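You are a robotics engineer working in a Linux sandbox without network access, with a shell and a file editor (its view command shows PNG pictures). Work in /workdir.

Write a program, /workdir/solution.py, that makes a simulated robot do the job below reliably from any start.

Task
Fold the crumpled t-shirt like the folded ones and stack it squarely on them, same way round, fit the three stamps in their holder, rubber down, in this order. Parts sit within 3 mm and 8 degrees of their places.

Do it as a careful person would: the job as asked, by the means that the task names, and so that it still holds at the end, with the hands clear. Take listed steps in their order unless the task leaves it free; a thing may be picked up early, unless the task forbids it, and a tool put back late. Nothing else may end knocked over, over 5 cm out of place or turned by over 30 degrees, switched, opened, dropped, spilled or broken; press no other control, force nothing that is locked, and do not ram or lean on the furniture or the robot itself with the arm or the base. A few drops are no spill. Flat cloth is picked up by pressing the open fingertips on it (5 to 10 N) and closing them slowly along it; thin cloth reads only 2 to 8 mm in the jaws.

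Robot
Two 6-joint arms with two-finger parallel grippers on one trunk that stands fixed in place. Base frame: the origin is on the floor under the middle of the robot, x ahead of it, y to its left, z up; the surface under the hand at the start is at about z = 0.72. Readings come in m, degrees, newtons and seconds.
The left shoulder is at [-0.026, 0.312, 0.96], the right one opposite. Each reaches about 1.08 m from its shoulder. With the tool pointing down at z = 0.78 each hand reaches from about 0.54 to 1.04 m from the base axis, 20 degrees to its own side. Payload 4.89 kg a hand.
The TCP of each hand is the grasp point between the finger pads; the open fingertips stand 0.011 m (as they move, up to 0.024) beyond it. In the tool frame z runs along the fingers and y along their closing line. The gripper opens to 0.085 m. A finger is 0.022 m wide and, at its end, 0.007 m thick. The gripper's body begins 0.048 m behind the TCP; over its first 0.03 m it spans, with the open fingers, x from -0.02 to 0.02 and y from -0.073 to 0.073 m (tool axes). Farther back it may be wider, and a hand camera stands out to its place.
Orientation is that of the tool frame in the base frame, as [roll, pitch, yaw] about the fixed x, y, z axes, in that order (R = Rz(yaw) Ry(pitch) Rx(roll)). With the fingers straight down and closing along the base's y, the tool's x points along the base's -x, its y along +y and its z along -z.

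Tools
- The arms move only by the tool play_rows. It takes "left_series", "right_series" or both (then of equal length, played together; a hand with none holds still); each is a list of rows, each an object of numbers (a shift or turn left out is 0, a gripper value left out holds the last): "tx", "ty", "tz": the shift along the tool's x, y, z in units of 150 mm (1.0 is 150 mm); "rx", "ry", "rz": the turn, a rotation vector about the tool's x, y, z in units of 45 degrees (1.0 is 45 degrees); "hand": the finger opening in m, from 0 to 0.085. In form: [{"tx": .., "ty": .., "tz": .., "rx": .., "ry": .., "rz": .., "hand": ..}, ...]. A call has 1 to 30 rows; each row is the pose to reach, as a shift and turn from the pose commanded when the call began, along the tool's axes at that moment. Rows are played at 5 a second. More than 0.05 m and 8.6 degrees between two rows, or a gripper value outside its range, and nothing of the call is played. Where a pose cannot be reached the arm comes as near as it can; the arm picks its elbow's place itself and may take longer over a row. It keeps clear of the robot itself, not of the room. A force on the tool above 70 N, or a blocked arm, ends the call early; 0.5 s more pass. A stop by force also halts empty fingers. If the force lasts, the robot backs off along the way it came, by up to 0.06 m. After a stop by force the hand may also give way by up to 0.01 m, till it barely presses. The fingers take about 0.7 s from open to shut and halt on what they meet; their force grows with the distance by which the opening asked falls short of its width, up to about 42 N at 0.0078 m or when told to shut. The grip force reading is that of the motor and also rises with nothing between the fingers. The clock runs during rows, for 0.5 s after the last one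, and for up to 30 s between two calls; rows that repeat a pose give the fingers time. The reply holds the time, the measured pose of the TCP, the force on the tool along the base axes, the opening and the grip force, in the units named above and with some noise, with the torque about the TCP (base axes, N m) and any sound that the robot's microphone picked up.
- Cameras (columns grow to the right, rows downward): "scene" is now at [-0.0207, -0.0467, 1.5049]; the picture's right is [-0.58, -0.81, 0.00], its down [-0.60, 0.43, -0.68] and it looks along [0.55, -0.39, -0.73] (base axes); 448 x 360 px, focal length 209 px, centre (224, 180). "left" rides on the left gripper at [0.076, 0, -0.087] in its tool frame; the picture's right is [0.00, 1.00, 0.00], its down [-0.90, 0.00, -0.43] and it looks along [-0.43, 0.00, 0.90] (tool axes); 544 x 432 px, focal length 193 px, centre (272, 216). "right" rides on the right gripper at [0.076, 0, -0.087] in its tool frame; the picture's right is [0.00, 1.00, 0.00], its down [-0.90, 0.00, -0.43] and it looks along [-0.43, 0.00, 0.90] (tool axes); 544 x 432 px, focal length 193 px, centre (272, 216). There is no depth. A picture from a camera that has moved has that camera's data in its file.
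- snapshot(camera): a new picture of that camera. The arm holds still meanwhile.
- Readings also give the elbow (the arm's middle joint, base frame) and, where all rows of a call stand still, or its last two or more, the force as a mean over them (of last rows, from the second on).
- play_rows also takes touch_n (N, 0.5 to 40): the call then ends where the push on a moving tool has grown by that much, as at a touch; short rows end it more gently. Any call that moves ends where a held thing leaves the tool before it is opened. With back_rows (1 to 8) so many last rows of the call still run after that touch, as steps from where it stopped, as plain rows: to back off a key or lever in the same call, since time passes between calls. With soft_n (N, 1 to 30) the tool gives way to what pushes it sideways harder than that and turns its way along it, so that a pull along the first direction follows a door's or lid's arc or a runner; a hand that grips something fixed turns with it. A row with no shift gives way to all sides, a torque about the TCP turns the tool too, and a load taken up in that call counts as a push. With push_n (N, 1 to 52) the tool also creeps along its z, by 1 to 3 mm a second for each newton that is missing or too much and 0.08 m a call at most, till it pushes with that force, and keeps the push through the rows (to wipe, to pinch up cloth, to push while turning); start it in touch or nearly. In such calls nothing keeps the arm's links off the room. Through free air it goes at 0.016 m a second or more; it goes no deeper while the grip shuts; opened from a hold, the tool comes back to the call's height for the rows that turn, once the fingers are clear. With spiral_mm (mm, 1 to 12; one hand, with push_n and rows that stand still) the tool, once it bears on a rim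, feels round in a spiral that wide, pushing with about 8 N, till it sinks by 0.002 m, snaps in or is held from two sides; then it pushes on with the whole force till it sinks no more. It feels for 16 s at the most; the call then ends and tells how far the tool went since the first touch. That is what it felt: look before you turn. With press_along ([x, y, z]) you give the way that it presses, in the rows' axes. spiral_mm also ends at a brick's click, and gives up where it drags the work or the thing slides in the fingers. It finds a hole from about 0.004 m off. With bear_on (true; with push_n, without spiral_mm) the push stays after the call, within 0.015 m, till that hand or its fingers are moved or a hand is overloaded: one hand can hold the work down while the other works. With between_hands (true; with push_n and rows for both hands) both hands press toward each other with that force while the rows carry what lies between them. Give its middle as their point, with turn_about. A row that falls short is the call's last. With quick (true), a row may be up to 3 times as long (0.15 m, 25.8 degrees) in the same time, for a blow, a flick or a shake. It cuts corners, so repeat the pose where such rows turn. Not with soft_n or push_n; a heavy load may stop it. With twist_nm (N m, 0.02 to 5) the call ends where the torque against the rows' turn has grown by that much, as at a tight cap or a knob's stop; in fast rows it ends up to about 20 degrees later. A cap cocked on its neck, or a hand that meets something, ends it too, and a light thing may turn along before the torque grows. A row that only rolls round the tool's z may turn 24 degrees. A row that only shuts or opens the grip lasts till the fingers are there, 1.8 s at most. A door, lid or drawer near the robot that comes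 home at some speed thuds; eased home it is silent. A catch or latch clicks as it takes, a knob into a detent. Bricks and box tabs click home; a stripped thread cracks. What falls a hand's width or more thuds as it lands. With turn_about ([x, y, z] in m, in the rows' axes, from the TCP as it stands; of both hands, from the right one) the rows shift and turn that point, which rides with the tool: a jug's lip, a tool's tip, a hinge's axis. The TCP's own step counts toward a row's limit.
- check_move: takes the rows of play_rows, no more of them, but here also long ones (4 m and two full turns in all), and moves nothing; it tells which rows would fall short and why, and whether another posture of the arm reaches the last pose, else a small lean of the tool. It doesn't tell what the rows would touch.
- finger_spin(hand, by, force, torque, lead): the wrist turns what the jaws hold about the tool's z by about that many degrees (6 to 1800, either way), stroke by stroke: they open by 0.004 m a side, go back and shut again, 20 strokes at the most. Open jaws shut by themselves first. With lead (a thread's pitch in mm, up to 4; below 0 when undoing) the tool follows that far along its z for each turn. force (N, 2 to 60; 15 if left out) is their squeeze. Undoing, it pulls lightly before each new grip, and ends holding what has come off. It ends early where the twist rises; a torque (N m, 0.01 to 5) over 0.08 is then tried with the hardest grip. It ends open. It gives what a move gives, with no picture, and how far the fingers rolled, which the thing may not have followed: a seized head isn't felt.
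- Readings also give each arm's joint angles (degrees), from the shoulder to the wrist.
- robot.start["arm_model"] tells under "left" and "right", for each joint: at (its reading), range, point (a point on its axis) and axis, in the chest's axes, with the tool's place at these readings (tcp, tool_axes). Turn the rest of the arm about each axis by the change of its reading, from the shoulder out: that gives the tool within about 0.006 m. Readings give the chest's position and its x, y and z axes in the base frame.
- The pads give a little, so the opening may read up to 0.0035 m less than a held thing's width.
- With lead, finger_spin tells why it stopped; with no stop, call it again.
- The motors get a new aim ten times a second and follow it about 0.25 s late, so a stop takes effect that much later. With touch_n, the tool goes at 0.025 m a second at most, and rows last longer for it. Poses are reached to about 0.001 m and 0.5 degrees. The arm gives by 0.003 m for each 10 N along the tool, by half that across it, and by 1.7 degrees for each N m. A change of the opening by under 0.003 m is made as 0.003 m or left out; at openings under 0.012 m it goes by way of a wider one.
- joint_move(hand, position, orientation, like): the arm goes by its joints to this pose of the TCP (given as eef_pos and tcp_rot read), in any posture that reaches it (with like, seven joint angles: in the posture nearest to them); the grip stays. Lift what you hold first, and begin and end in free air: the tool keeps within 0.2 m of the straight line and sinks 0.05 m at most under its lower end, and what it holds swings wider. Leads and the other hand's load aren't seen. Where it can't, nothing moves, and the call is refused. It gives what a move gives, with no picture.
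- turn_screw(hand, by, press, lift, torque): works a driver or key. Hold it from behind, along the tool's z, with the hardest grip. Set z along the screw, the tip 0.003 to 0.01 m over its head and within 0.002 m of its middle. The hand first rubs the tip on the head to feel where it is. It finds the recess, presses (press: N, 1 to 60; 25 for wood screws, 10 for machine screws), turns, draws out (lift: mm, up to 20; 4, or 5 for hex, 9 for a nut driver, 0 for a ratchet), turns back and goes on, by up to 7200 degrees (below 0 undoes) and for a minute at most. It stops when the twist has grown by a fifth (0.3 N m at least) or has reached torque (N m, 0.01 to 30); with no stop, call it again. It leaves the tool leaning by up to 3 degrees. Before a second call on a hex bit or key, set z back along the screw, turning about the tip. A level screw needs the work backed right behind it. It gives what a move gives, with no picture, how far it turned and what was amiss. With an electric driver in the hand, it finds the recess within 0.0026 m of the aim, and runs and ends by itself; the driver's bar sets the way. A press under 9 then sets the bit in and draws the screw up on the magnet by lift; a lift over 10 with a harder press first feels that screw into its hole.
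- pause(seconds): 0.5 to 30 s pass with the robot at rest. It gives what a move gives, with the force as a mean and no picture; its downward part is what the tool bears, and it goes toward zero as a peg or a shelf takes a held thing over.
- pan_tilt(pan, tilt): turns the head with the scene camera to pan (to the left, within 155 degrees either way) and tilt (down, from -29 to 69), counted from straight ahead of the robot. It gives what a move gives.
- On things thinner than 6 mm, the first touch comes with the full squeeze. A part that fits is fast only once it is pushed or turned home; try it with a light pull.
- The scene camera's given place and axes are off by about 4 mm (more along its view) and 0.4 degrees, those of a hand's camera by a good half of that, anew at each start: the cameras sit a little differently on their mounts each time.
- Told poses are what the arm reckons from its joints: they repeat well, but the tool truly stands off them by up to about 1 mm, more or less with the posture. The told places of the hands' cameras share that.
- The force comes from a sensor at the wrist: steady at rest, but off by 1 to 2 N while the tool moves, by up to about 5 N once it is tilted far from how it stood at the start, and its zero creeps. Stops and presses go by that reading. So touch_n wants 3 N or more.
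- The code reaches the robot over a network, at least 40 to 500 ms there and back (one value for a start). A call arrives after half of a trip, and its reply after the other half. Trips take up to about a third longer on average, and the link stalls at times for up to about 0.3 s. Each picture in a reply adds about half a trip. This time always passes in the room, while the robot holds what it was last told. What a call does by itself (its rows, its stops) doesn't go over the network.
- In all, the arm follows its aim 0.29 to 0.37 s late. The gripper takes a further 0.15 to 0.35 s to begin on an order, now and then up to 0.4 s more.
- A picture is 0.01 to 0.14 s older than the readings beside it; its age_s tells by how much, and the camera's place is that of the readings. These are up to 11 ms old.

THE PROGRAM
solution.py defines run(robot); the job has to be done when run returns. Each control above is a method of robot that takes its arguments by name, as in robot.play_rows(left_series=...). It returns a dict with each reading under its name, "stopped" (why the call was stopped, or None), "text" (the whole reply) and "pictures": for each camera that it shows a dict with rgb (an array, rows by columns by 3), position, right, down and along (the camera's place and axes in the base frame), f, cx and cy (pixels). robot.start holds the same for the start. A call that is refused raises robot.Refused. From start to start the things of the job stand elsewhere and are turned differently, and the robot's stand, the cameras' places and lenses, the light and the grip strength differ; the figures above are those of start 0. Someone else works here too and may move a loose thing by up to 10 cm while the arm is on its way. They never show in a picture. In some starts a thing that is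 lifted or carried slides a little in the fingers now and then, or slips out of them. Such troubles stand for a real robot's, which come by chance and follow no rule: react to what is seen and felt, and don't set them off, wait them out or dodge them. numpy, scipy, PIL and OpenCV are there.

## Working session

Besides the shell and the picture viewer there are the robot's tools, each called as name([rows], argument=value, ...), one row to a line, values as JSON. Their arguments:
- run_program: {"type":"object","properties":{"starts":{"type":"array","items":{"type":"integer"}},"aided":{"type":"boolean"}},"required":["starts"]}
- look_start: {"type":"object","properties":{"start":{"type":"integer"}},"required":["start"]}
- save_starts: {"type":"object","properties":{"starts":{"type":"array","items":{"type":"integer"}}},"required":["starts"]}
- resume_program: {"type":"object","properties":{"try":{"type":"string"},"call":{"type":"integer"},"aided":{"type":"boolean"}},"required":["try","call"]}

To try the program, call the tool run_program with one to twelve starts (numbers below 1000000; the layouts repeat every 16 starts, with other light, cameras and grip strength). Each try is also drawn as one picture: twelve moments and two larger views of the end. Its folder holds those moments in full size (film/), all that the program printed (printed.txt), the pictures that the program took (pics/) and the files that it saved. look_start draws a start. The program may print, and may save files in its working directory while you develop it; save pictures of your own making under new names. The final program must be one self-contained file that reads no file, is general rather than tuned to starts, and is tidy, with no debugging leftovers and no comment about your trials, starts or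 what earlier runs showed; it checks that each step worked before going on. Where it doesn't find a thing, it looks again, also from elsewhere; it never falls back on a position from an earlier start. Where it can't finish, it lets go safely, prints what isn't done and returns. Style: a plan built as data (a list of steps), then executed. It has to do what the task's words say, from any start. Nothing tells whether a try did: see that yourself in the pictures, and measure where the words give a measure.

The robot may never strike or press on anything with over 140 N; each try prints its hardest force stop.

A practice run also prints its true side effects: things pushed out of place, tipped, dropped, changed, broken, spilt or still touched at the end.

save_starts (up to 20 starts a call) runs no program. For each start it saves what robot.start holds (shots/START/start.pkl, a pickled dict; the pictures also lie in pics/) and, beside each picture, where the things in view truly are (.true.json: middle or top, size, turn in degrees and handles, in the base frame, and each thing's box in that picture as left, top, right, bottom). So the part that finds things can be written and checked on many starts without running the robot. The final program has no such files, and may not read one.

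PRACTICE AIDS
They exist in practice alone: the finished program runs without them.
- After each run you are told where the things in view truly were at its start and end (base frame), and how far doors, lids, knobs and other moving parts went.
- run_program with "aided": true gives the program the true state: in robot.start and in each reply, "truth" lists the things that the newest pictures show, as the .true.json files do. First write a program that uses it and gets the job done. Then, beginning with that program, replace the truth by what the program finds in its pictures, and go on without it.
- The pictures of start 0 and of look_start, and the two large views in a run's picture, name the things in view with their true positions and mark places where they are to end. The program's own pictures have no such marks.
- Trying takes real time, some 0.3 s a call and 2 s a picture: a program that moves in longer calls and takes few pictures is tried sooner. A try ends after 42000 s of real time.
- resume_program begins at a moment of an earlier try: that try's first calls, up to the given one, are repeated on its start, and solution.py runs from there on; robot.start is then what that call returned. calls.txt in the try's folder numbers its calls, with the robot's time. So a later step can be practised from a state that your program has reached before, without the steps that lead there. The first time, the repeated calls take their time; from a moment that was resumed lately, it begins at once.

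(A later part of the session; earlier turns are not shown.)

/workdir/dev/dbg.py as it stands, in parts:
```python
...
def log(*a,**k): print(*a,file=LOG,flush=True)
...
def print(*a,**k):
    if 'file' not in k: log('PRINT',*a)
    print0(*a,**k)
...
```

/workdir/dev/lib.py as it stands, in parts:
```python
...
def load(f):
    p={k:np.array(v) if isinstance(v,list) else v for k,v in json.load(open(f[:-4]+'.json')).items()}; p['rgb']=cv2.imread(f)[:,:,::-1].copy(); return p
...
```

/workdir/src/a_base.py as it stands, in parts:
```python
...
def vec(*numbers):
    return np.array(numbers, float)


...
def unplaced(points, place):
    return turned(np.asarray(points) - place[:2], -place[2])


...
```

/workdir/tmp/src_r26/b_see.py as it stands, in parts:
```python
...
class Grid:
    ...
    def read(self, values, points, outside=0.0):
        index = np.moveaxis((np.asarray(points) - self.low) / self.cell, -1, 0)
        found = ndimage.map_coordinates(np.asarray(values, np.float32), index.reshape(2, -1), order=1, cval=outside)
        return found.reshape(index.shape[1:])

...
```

View /workdir/tmp/a.png

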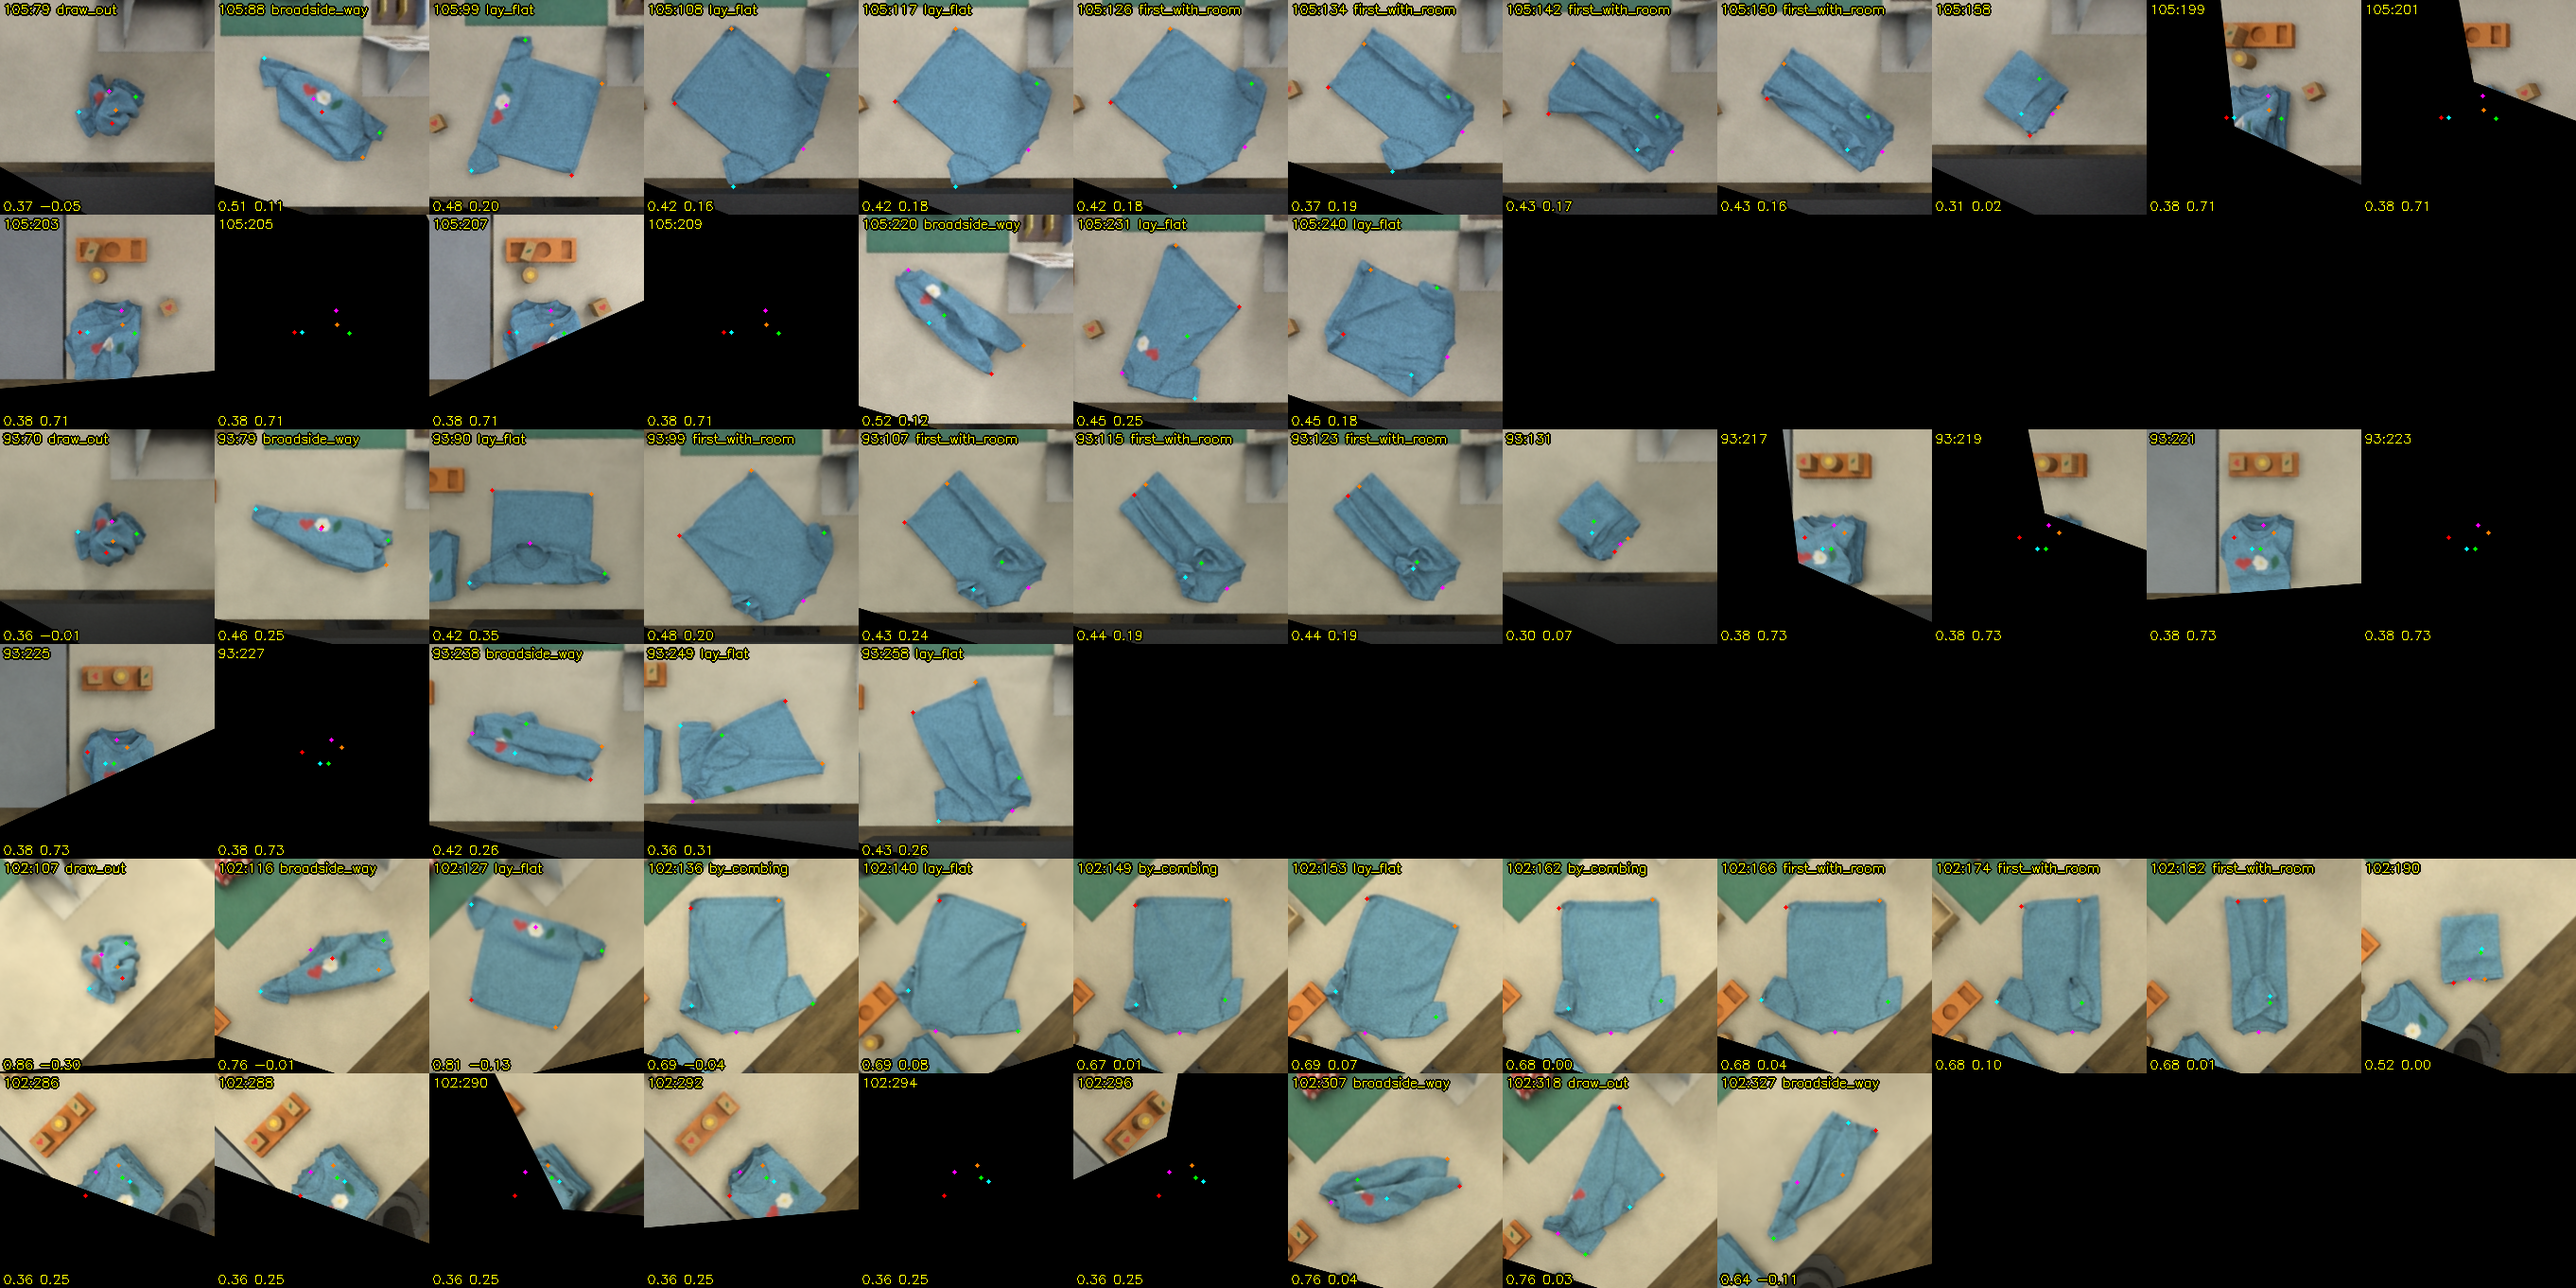

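```bash
cd /workdir; cat dev/strip.py dev/lib.py; ls runs | tail -20
```

```text
# strip.py run[:start]...: the strip before the cross fold, the packet, and the stack
exec(open('/workdir/dev/lib.py').read())
import re
class G2:
    def __init__(s,pl,lo,hi,c): g=Grid(lo,hi,c); s.own=g; s.points=placed(g.points,pl); s.cell=c
ims=[]; K=float(os.environ.get('K',.0012))
for d in sum((sorted(glob.glob('/workdir/runs/%03d_start%s'%(int(r.split(':')[0]),r.split(':')[1] if ':' in r else '*'))) for r in sys.argv[1:]),[]):
    if not os.path.exists(d+'/log.txt'): continue
    lg=open(d+'/log.txt').read().split('\n')
    for f in sorted(glob.glob(d+'/s*find_shirt*png')):
        n=int(os.path.basename(f)[1:4]); i=next(k for k,l in enumerate(lg) if l.startswith('%d snap'%n)); blk=[]
        for l in lg[i+1:]:
            if l[:1].isdigit(): break
            blk.append(l)
        m=[l for l in blk if 'packet_on_table find' in l]
        if not m: continue
        st=[l for l in blk if "['STRIP']" in l]; shape=STRIP if st else DOUBLED; m=st[-1] if st else m[0]
        pl=vec(*map(float,re.search(r'\] \S+ \[([^\]]*)\]',m)[1].split())); p=load(f); c0=placed(vec(-.2 if st else -.1,0),pl)
        h=.27 if st else .17; v=View(p,Grid(c0-h,c0+h,.002),.728,.085); c=Cloth(v); fit=Fit(c,shape,pl); o=unplaced(c.outline,fit.place); own=unplaced(p['own'][:,:2],fit.place)
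        xs=(-.06,-.14,-.22,-.3,-.38,-.41) if st else (-.02,-.05,-.1,-.15,-.19)
        W=[(o[abs(o[:,0]-x)<.015,1].min(initial=0),o[abs(o[:,0]-x)<.015,1].max(initial=0)) for x in xs]
        print(d[-11:],n,'strip ' if st else 'packet',' '.join('%4.0f/%3.0f'%(a*1000,b*1000) for a,b in W),'len %.0f'%(1000*np.ptp(o[:,0])),'hem',(own[:2]*1000).round().astype(int).tolist(),'top',round(truth(f)['blue t-shirt']['top_z']-.72,3))
        g=G2(fit.place,(-.45,-.125),(.03,.125),K); im=up(View(p,g,.728).rgb); dots(im,g.own,shape[0][::2],(255,255,0),1,0); dots(im,g.own,own,(255,0,0),1,2)
        ims.append(label(im,d[-10:]+':%d'%n))
save(ims,int(os.environ.get('N',10)))
import glob,json,sys,pickle,os,time
for f in sorted(glob.glob('/workdir/src/*.py')): exec(compile(open(f).read(),f,'exec'))
np.set_printoptions(precision=4,suppress=True,linewidth=200)
def load(f):
    p={k:np.array(v) if isinstance(v,list) else v for k,v in json.load(open(f[:-4]+'.json')).items()}; p['rgb']=cv2.imread(f)[:,:,::-1].copy(); return p
def shot(run,s,pat): return sorted(glob.glob(f'/workdir/runs/{run:03d}_start{s}/s*{pat}*png'))
def truth(f): return json.load(open(os.path.dirname(f)+'/true'+os.path.basename(f)[1:4]+'.json'))
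def up(im,k=1): 
    im=np.ascontiguousarray(np.clip(im,0,255).astype('u1')[::-1,::-1])
    if im.ndim==2: im=np.dstack([im]*3)
    return cv2.resize(im,None,fx=k,fy=k,interpolation=cv2.INTER_NEAREST if k>=1 else cv2.INTER_AREA)
def px(g,p,k=1):
    n=np.array(g.points.shape[:2]); i=(n-.5-(np.asarray(p)-g.low)/g.cell)*k
    return np.round(i[...,::-1]).astype(int)
def dots(im,g,pts,col,k=1,r=1):
    for q in px(g,np.reshape(pts,(-1,2)),k): cv2.circle(im,(int(q[0]),int(q[1])),r,col,-1)
def label(im,t,y=14): cv2.putText(im,t,(3,y),0,.45,(0,0,0),3); cv2.putText(im,t,(3,y),0,.45,(255,255,0),1); return im
def save(ims,cols,out='/workdir/tmp/a.png'):
    H=max(i.shape[0] for i in ims); W=max(i.shape[1] for i in ims)
    ims=[cv2.copyMakeBorder(i,0,H-i.shape[0],0,W-i.shape[1],0) for i in ims]
    while len(ims)%cols: ims.append(ims[0]*0)
    cv2.imwrite(out,np.vstack([np.hstack(ims[i:i+cols]) for i in range(0,len(ims),cols)])[:,:,::-1])
022_start65
022_start67
022_start70
022_start73
022_start78
023_start65
024_start65
025_start65
026_start82
026_start84
026_start86
026_start88
026_start89
026_start90
027_start102
027_start105
027_start87
027_start92
027_start93
027_start95
```

```bash
cd /workdir; N=12 python dev/strip.py 27 26 && echo ok
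```

```text
27_start102 182 strip   -89/ 88  -85/ 88  -86/ 88  -89/ 89  -94/ 92  -95/ 91 len 435 hem [[-422, -56], [-423, 29]] top 0.041
27_start102 190 packet  -95/ 97  -96/ 96  -93/ 91  -90/ 91  -89/ 92 len 211 hem [[5, -62], [-2, 38]] top 0.037
27_start105 150 strip   -93/ 91  -90/ 90  -91/ 94  -95/ 96  -89/ 94  -92/ 87 len 433 hem [[-398, -93], [-424, 28]] top 0.047
27_start105 158 packet  -96/ 95  -95/ 93  -97/ 99  -98/ 99  -96/ 99 len 219 hem [[-12, -99], [3, 28]] top 0.038
027_start87 63 strip   -90/ 87  -88/ 88  -89/ 91  -89/ 92  -89/ 90  -86/ 87 len 433 hem [[-422, -31], [-426, 33]] top 0.032
027_start87 71 packet  -89/ 86  -90/ 87  -91/ 89  -90/ 93  -91/ 96 len 218 hem [[16, -42], [5, 32]] top 0.042
027_start92 71 strip   -93/ 87  -91/ 89  -90/ 89  -88/ 89  -85/ 88  -83/ 87 len 434 hem [[-407, -47], [-422, 24]] top 0.032
027_start92 75 strip   -93/ 87  -90/ 89  -90/ 89  -88/ 89  -86/ 89  -85/ 88 len 430 hem [[-407, -42], [-423, 24]] top 0.032
027_start92 83 packet  -88/ 89  -91/ 90  -91/ 91  -89/ 89  -90/ 89 len 215 hem [[-24, -43], [-14, 27]] top 0.041
027_start93 123 strip   -93/ 93  -82/ 90  -91/ 90  -90/ 87  -89/ 85  -88/ 84 len 431 hem [[-425, -23], [-423, 25]] top 0.045
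027_start93 131 packet  -91/ 92 -100/ 92 -102/ 92  -89/ 91  -89/ 91 len 211 hem [[-3, -32], [-3, 28]] top 0.043
027_start95 101 strip   -91/ 91  -87/ 86  -87/ 85  -84/ 84  -83/ 83  -84/ 80 len 434 hem [[-429, -31], [-429, 13]] top 0.034
027_start95 109 packet  -92/ 87  -93/ 88  -91/ 89  -86/ 90  -86/ 91 len 211 hem [[4, -38], [2, 15]] top 0.042
026_start82 101 strip   -89/ 89  -87/ 87  -90/ 89  -92/ 91  -89/ 89  -84/ 89 len 429 hem [[-426, -42], [-431, 42]] top 0.039
026_start82 109 packet  -92/ 95  -91/ 92  -91/ 89  -92/ 90  -91/ 93 len 209 hem [[8, -48], [10, 43]] top 0.039
026_start84 75 strip   -93/ 95  -94/ 94  -94/ 95  -93/ 93  -88/ 88  -82/ 84 len 442 hem [[-419, -27], [-417, 11]] top 0.039
026_start84 83 packet  -96/ 89  -97/ 93  -95/ 95  -93/ 97  -93/ 99 len 218 hem [[5, -34], [-2, 23]] top 0.039
026_start86 119 strip   -90/ 79  -88/ 89  -89/ 94  -97/ 98 -101/101 -101/101 len 436 hem [[-394, -68], [-414, 58]] top 0.031
026_start86 127 packet -108/101 -108/ 99 -104/ 99  -98/ 98  -95/ 97 len 216 hem [[-18, -65], [1, 62]] top 0.037
026_start88 63 strip   -92/ 91  -88/ 90  -87/ 94  -89/ 93  -91/ 88  -91/ 86 len 426 hem [[-413, -39], [-415, 48]] top 0.035
026_start88 71 packet  -97/ 87  -96/ 90  -94/ 96  -91/ 97  -90/ 98 len 205 hem [[-13, -44], [-8, 50]] top 0.044
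026_start90 101 strip   -94/ 89  -90/ 87  -88/ 91  -88/ 91  -87/ 88  -87/ 86 len 440 hem [[-427, -29], [-430, 42]] top 0.039
026_start90 109 packet  -93/ 92  -95/ 91  -94/ 90  -89/ 91  -86/ 93 len 221 hem [[6, -39], [3, 48]] top 0.04
ok
```

View /workdir/tmp/a.png

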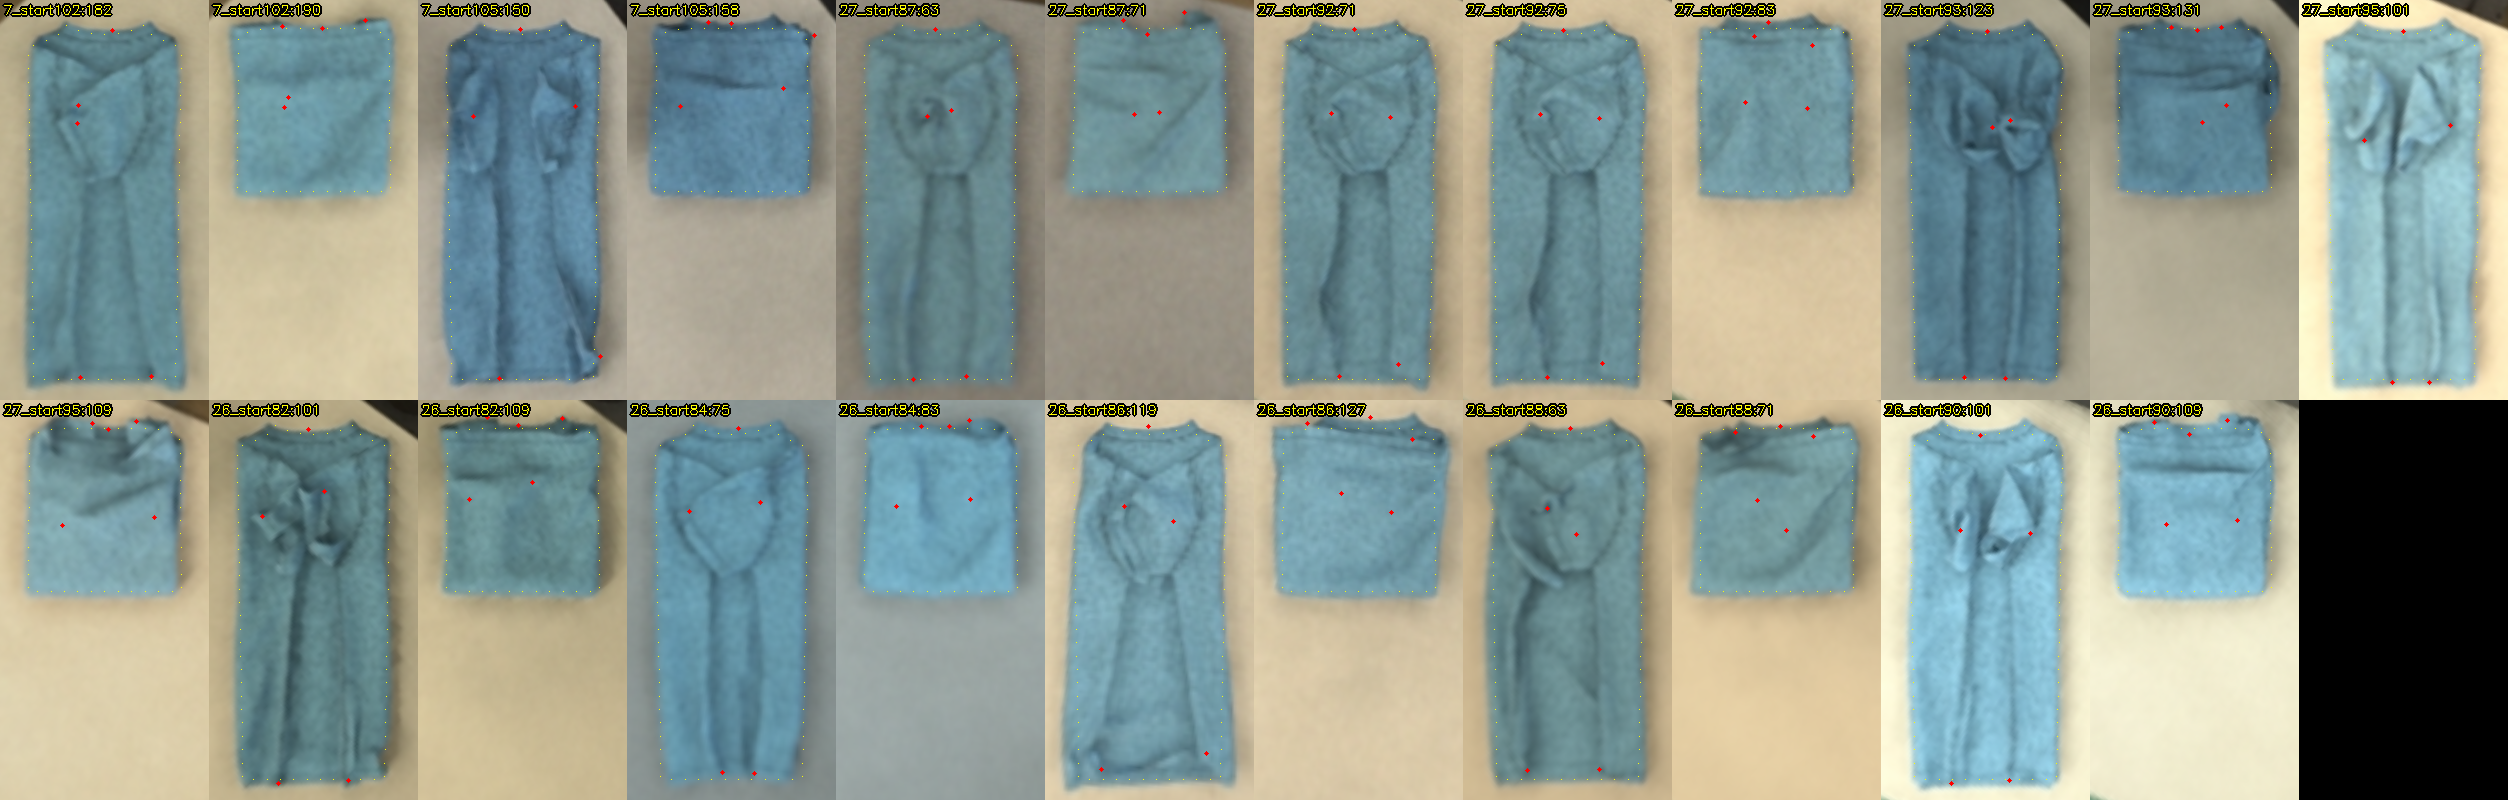

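```bash
cd /workdir; cat > dev/hem.py <<'E'
exec(open('/workdir/dev/lib.py').read())
import re
for d in sum((sorted(glob.glob('/workdir/runs/%03d_start%s'%(int(r.split(':')[0]),r.split(':')[1] if ':' in r else '*'))) for r in sys.argv[1:]),[]):
    if not os.path.exists(d+'/log.txt'): continue
    for l in open(d+'/log.txt'):
        if l.startswith('SEEN'):
            n=int(l.split()[1]); pl=vec(*eval(re.search(r'\[.*?\]',l)[0])); f=glob.glob(d+'/s%03d_*png'%n)[0]; p=load(f); o=p['own']
            q=np.column_stack([unplaced(o[:,:2],pl),o[:,2]-.762])*1000
            print(d[-11:],l.split()[2],' '.join('%s(%4.0f %4.0f %3.0f)'%(k,*r) for k,r in zip('h0 h1 s2 s3 n'.split(),q)),l.split(']')[1].split('share')[0][6:])
E
python dev/hem.py 26 27 | grep -v pats; grep -h stacking_way runs/027_start*/log.txt | cut -c1-900
```

```text
026_start82 laid h0( -40   79   3) h1( -38  -36   2) s2( -83  -50  24) s3( -74   17  11) n(   4   14   1)  x -0.220 0.004 y -0.088 0.103 thick 38 
026_start82 pinch h0( -40   79   2) h1( -36  -43   3) s2( -89  -50  15) s3( -74   17  11) n(   3    2   1)  x -0.218 0.005 y -0.091 0.100 thick 39 
026_start82 slide h0( -40   79   2) h1( -36  -43   3) s2( -89  -50  15) s3( -74   17  11) n(   2    3   1)  x -0.219 0.005 y -0.091 0.098 thick 39 
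026_start84 laid h0( -52   72   8) h1( -49  -46  11) s2( -80   24  13) s3(-102  -37  10) n( -14    5   1)  x -0.231 -0.014 y -0.098 0.104 thick 37 
026_start84 pinch h0( -54   86   3) h1( -47  -42   9) s2( -79   30  11) s3(-101  -36   9) n( -11   12   1)  x -0.232 -0.013 y -0.094 0.104 thick 41 
026_start84 slide h0( -54   86   3) h1( -47  -42  10) s2( -79   30  11) s3(-101  -36   9) n( -11   11   1)  x -0.232 -0.013 y -0.094 0.105 thick 40 
026_start86 laid h0( -61  129 -40) h1( -39  -80   8) s2( -91   50   9) s3( -82  -19  10) n(   1   19   1)  x -0.228 0.006 y -0.108 0.119 thick 34 
026_start86 pinch h0( -59  128 -40) h1( -48  -79  14) s2( -90   44   9) s3( -86  -25   8) n(  -3    2   1)  x -0.227 0.001 y -0.106 0.118 thick 42 
026_start86 slide h0( -59  128 -40) h1( -48  -79  14) s2( -90   44   9) s3( -86  -25   8) n(  -3    2   1)  x -0.227 0.000 y -0.105 0.118 thick 42 
026_start88 laid h0( -70   78  19) h1( -68  -41   1) s2(-108   29  17) s3( -99   -2  15) n(  -6   20   1)  x -0.224 -0.006 y -0.093 0.109 thick 40 
026_start88 pinch h0( -69   78  19) h1( -72  -38   1) s2(-105   28  18) s3( -99   -1  15) n(  -6   10   1)  x -0.226 -0.007 y -0.095 0.106 thick 40 
026_start88 slide h0( -69   78  19) h1( -72  -38   1) s2(-105   29  17) s3( -99   -2  13) n(  -6   10   1)  x -0.226 -0.007 y -0.095 0.106 thick 40 
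026_start90 laid h0( -46   75   5) h1( -37  -52   6) s2(-107  -26  13) s3(-111   45   9) n( -21   11   3)  x -0.222 -0.013 y -0.092 0.100 thick 48 
026_start90 pinch h0( -46   75   5) h1( -39  -50   3) s2(-107  -27  12) s3(-111   45   9) n( -14    5   2)  x -0.223 -0.012 y -0.095 0.097 thick 46 
026_start90 slide h0( -46   75   5) h1( -39  -50   3) s2(-107  -29  11) s3(-111   45   9) n( -13    5   2)  x -0.223 -0.010 y -0.096 0.097 thick 45 
27_start102 laid h0( -42  102   9) h1( -59  -41  17) s2( -89  -21  18) s3(-113  -28  10) n( -16   22   1)  x -0.235 -0.012 y -0.086 0.113 thick 39 
27_start105 laid h0( -91   97 -31) h1( -73  -34   3) s2( -92  -61  32) s3( -96   75  13) n( -30   -9   1)  x -0.222 -0.016 y -0.091 0.116 thick 62 
027_start87 laid h0( -31  101 -10) h1( -56  -44  10) s2( -83   21  21) s3( -99   -9  10) n( -18  -10   1)  x -0.225 -0.016 y -0.099 0.107 thick 36 
027_start92 laid h0( -49   64  10) h1( -42  -23  16) s2( -87   39  17) s3( -56   -5  15) n(   6  -24   1)  x -0.220 0.003 y -0.096 0.092 thick 39 
027_start93 laid h0( -64   92   1) h1( -55  -34   5) s2(-102    6   7) s3(-101   36  11) n( -28   -2   1)  x -0.217 -0.015 y -0.092 0.106 thick 49 
027_start95 laid h0( -36   68   8) h1( -53  -40   8) s2(-121  -39  10) s3(-102   53   9) n( -12    6   1)  x -0.231 -0.010 y -0.095 0.099 thick 40 
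  # stack_shirt stacking_way 0.012 lself@6.0:12,lnear@5.0:18 {'right': [[0.65, -0.08, 0.75, 93.43, -2.99, -0.18], [0.55, -0.09, 1.01, 93.43, 0.0, 0.0], [0.47, 0.23, 1.01, 136.73, 0.0, 0.0], [0.46, 0.22, 0.96, 136.73, 0.0, 0.0], [0.42, 0.17, 0.9, 136.73, 4.8, 5.1], [0.37, 0.13, 0.84, 136.73, 9.6, 10.19], [0.32, 0.08, 0.81, 136.19, 14.44, 14.7]], 'left': [[0.64, 0.07, 0.75, -86.57, -2.99, -0.18], [0.54, 0.07, 1.01, -86.57, 0.0, 0.0], [0.36, 0.33, 1.01, -43.27, 0.0, 0.0], [0.35, 0.32, 0.96, -43.27, 0.0, 0.0], [0.31, 0.28, 0.9, -43.27, 4.8, 5.1], [0.27, 0.23, 0.84, -43.27, 9.6, 10.19], [0.22, 0.18, 0.81, -36.65, -3.84, 5.77]]} cpu 3.3
  # stack_shirt stacking_way -0.000 rfar@2.0:-0,apart@2.0:-0 {'right': [[0.46, 0.07, 0.75, -38.03, -3.98, -0.69], [0.4, -0.01, 1.01, -38.16, -2.97, 2.73], [0.4, 0.61, 0.98, -85.95, 19.63, 67.49], [0.39, 0.61, 0.93, -88.05, 14.31, 65.28], [0.36, 0.61, 0.88, -86.96, 5.41, 65.99], [0.33, 0.61, 0.82, -89.86, -1.26, 61.46], [0.27, 0.6, 0.8, -76.68, -19.86, 59.14]], 'left': [[0.34, 0.17, 0.75, -37.94, 0.84, -4.47], [0.28, 0.09, 1.01, -38.03, 1.53, -1.37], [0.41, 0.77, 1.0, -87.96, -10.99, 19.21], [0.39, 0.77, 0.95, -88.14, -18.46, 32.43], [0.36, 0.77, 0.89, -85.14, -21.34, 17.8], [0.32, 0.77, 0.83, -89.38, -19.55, 24.24], [0.26, 0.77, 0.81, -88.07, -20.63, 8.87]]} cpu 13.6
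  # stack_shirt stacking_way 0.013 rnear@6.0:13,apart@6.0:16 {'right': [[0.48, 0.19, 0.75, 105.02, -2.9, -0.78], [0.38, 0.16, 1.01, 105.02, 0.0, 0.0], [0.5, -0.21, 1.01, 92.13, 0.0, 0.0], [0.48, -0.22, 0.96, 92.13, 0.0, 0.0], [0.42, -0.22, 0.9, 92.13, 7.0, 0.26], [0.36, -0.22, 0.84, 92.13, 13.99, 0.52], [0.29, -0.22, 0.81, 93.15, 11.79, -7.74]], 'left': [[0.44, 0.33, 0.75, -74.98, -2.9, -0.78], [0.34, 0.3, 1.01, -74.98, 0.0, 0.0], [0.5, -0.06, 1.01, -87.87, 0.0, 0.0], [0.48, -0.07, 0.96, -87.87, 0.0, 0.0], [0.41, -0.07, 0.9, -87.87, 7.0, 0.26], [0.35, -0.07, 0.84, -87.87, 13.99, 0.52], [0.28, -0.07, 0.81, -88.34, 19.95, 0.75]]} cpu 3.4
  # stack_shirt stacking_way 0.012 rfar@3.8:12,apart@0.0:12 {'right': [[0.52, 0.12, 0.75, 116.63, -3.68, 0.67], [0.43, 0.07, 1.01, 116.59, -0.82, 1.52], [0.49, 0.56, 0.99, 90.64, 20.6, 61.16], [0.47, 0.56, 0.94, 91.14, 18.74, 51.11], [0.42, 0.56, 0.89, 91.42, 8.92, 42.17], [0.38, 0.56, 0.83, 90.9, -8.49, 41.63], [0.31, 0.56, 0.8, 97.55, -20.43, 43.47]], 'left': [[0.45, 0.25, 0.75, 116.12, -0.98, -4.78], [0.36, 0.21, 1.01, 116.53, 2.16, -3.8], [0.5, 0.73, 1.01, 91.39, -0.77, -0.35], [0.48, 0.73, 0.96, 91.19, 0.31, -0.44], [0.42, 0.73, 0.9, 90.8, 6.48, 0.78], [0.36, 0.72, 0.84, 90.92, 12.54, 2.03], [0.28, 0.72, 0.81, 93.13, 18.46, 2.2]]} cpu 3.3
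  # stack_shirt stacking_way 0.002 rfar@2.0:2,apart@2.0:2 {'right': [[0.45, 0.1, 0.75, -44.39, -3.91, -0.39], [0.38, 0.02, 1.01, -44.26, -2.67, 3.03], [0.41, 0.6, 0.98, -87.58, 20.28, 67.16], [0.39, 0.6, 0.93, -89.39, 15.01, 65.59], [0.36, 0.6, 0.88, -88.92, 1.01, 65.64], [0.33, 0.6, 0.82, -90.74, -3.06, 61.3], [0.27, 0.6, 0.8, -76.57, -20.45, 58.51]], 'left': [[0.34, 0.2, 0.75, -44.13, 0.5, -4.67], [0.27, 0.13, 1.01, -44.13, 1.38, -1.53], [0.41, 0.77, 1.01, -88.28, -11.73, 24.41], [0.4, 0.76, 0.95, -88.28, -23.12, 32.51], [0.35, 0.77, 0.9, -89.42, -4.6, 3.76], [0.32, 0.76, 0.83, -88.93, -12.5, 22.54], [0.25, 0.77, 0.81, -86.76, -18.63, 10.3]]} cpu 14.3
  # stack_shirt stacking_way 0.012 rfar@4.0:12,apart@0.0:12 {'right': [[0.43, 0.13, 0.75, -67.53, -4.38, 2.74], [0.34, 0.09, 1.01, -67.66, -1.24, 3.84], [0.45, 0.51, 1.0, -88.92, 9.52, 35.19], [0.43, 0.51, 0.95, -89.04, 3.53, 32.25], [0.37, 0.52, 0.89, -89.61, 3.73, 23.54], [0.33, 0.52, 0.83, -88.34, -18.91, 25.19], [0.27, 0.51, 0.8, -59.19, -35.76, 35.33]], 'left': [[0.37, 0.27, 0.75, -67.56, -2.07, -2.84], [0.28, 0.23, 1.01, -67.53, 0.66, -1.95], [0.45, 0.68, 1.01, -88.7, 0.1, 0.39], [0.43, 0.68, 0.96, -89.04, 0.07, -0.01], [0.37, 0.68, 0.9, -88.56, 7.68, -0.99], [0.31, 0.68, 0.84, -85.01, 4.8, -3.27], [0.24, 0.67, 0.81, -82.2, -5.03, 2.78]]} cpu 3.8
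```

```bash
cd /workdir; grep -n 'LAY_X, TW' tmp/src_r26/i_fold.py; cat dev/rm2.py; grep -n -B6 -A10 'PRINT fold the hem' runs/027_start92/log.txt | cut -c1-420
```

```text
13:CARRY_Y, HANGING_LENGTH, LAY_X, TWIST_LEVER = 0.075, 0.187, -0.202, 0.032
# rm2.py run start: room of a try (stamps taken away), pickled to tmp/room_START.pkl
exec(open('/workdir/dev/lib.py').read())
import re
def room_run(run,s,take=True):
    d=f'/workdir/runs/{run:03d}_start{s}'; ov={}
    for f in sorted(glob.glob(d+'/s*_survey.png')): ov.setdefault(os.path.basename(f).split('_')[1],[]).append(load(f))
    bal={c:colour_balance(overviews(c,p,0)) for c,p in ov.items()}; V=[v for c,p in ov.items() for v in overviews(c,p,bal[c])]
    room=Room(V); lg=open(d+'/log.txt').read()
    pile=vec(*map(float,re.search(r'find_pile packet \S+ \[([^\]]*)\]',lg)[1].split()))
    sh=sorted(room.shirts[:2],key=lambda m:norm(room.middle(m)-placed(PACKET_MIDDLE,pile))); room.settle(*sh)
    T=json.load(open(sorted(glob.glob(d+'/true*.json'))[9]))
    if take: room.note(taken=[vec(*v['centre'][:2]) for k,v in T.items() if 'stamp' in k])
    room.balances=bal
    return room,V,pile
def pic(R,V,k=3):
    w=sum(v.seen for v in V)[...,None]; m=np.median([np.where(v.seen[...,None],v.rgb,np.nan) for v in V],0); m=np.nan_to_num(np.nanmedian([np.where(v.seen[...,None],v.rgb,np.nan) for v in V],0))
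    im=up(m,k)
    for mask,col in ((R.clear,(0,255,0)),(R.tall_distance<=0,(255,0,0))):
        cs,_=cv2.findContours(up(mask*255,k)[...,0].copy(),cv2.RETR_LIST,cv2.CHAIN_APPROX_NONE); cv2.drawContours(im,cs,-1,col,1)
    for f in ARM_FOOT.values(): dots(im,ROOM_GRID,f+(.05,0),(0,0,255),k,4)
    return im
if __name__=='__main__' and len(sys.argv)>1 and ':' in sys.argv[1]:
    ims=[]
    for a in sys.argv[1:]:
        R,V,P=room_run(*map(int,a.split(':'))); ims.append(label(pic(R,V)[40:],a))
    save(ims,2)
116-  # first_with_room best_way -0.010 rtall@0.0:-3,rfar@0.0:11 {'right': ([0.71, 0.21, 0.75, 117.06], [0.4, 0.05, 0.76, 118.06, -5.43, 12.28]), 'left': ([0.64, 0.35, 0.75, -62.94], [0.32, 0.19, 0.76, -63.92, 12.43, 4.71])} cpu 0.8
117-  # first_with_room best_way -0.010 rtall@0.0:2,rfar@0.0:10 {'right': ([0.7, 0.22, 0.75, 117.06], [0.4, 0.06, 0.76, 117.96, 1.4, -1.09]), 'left': ([0.64, 0.34, 0.75, -62.94], [0.33, 0.18, 0.76, -63.84, 7.98, 1.27])} cpu 0.9
118-  # first_with_room best_way -0.010 rtall@0.2:-3,rfar@0.0:10 {'right': ([0.7, 0.22, 0.75, 117.06], [0.4, 0.05, 0.76, 117.96, -12.25, 25.63]), 'left': ([0.64, 0.34, 0.75, -62.94], [0.33, 0.18, 0.76, -63.84, 9.32, 14.73])} cpu 0.8
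119-72 pinch left=21 right=21 real 28 t 221.9  l [0.663, 0.3586, 0.7965] F[0.0, 0.0, 0.2] g0.0503/0.0 r [0.7259, 0.2231, 0.7964] F[0.0, 0.2, -0.5] g0.0495/0.1
120-73 pinch left=4 right=4 real 20 t 223.5  l [0.6627, 0.3604, 0.746] F[0.4, 0.0, 1.4] g0.0503/0.1 r [0.7262, 0.221, 0.7504] F[0.2, 0.6, -0.5] g0.0495/0.1
121-      ['right hand out of reach, approached as far as the arm can: row 4 (row 4: joint 3 at its end (1 is at the shoulder); short by 0.005 m and 1.0 degrees)']
122:PRINT fold the hem end over: a move ended early (out of reach)
123-74 look left=21 right=21 real 45 t 228.9  l [0.516, 0.2021, 1.2581] F[0.1, 0.3, -0.2] g0.085/0.0 r [0.0222, -0.7703, 1.2011] F[0.2, -0.3, -0.2] g0.0495/0.1
124-75 snap left find_shirt-look 0.54 0.752
125-  # packet_on_table find ['DOUBLED'] 0.75 [   0.526    0.205 -152.628] area 0.54 print False cpu 0.2
126-  # shirt_as find ['STRIP'] 1.00 [   0.324    0.098 -151.949] area 0.54 print False cpu 0.4
127-  # first_with_room best_way -0.009 rtall@0.0:1,rfar@0.0:11 {'right': ([0.7, 0.21, 0.75, 117.09], [0.4, 0.06, 0.76, 118.02, -5.43, 12.28]), 'left': ([0.64, 0.34, 0.75, -62.91], [0.33, 0.18, 0.76, -63.82, 16.14, 1.38])} cpu 0.9
128-  # first_with_room best_way -0.009 rtall@0.0:-5,rfar@0.0:12 {'right': ([0.71, 0.21, 0.75, 117.09], [0.4, 0.05, 0.76, 118.11, -5.44, 12.29]), 'left': ([0.64, 0.35, 0.75, -62.91], [0.32, 0.19, 0.76, -63.91, 12.38, 4.66])} cpu 0.9
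129-  # first_with_room best_way -0.009 rtall@0.0:1,rfar@0.0:11 {'right': ([0.7, 0.21, 0.75, 117.09], [0.4, 0.06, 0.76, 118.02, 1.4, -1.07]), 'left': ([0.64, 0.34, 0.75, -62.91], [0.33, 0.19, 0.76, -63.82, 11.63, -2.16])} cpu 0.8
130-  # first_with_room best_way -0.009 rtall@0.2:-5,rfar@0.0:11 {'right': ([0.7, 0.21, 0.75, 117.09], [0.41, 0.05, 0.76, 118.02, -12.26, 25.64]), 'left': ([0.64, 0.34, 0.75, -62.91], [0.33, 0.18, 0.76, -63.82, 9.31, 14.74])} cpu 0.9
131-  # first_with_room best_way 0.103 lself@4.0:105,ltall@0.0:122 {'left': ([0.67, 0.28, 0.75, -62.91], [0.36, 0.12, 0.76, -62.9, 13.35, 6.83])} cpu 0.1
132-76 pinch left=7 right=7 real 15 t 235.8  l [0.6928, 0.2884, 0.7959] F[0.0, -0.5, 0.6] g0.0503/0.1 r [0.0196, -0.7704, 1.2] F[-0.1, -0.2, -0.8] g0.0495/0.0
```

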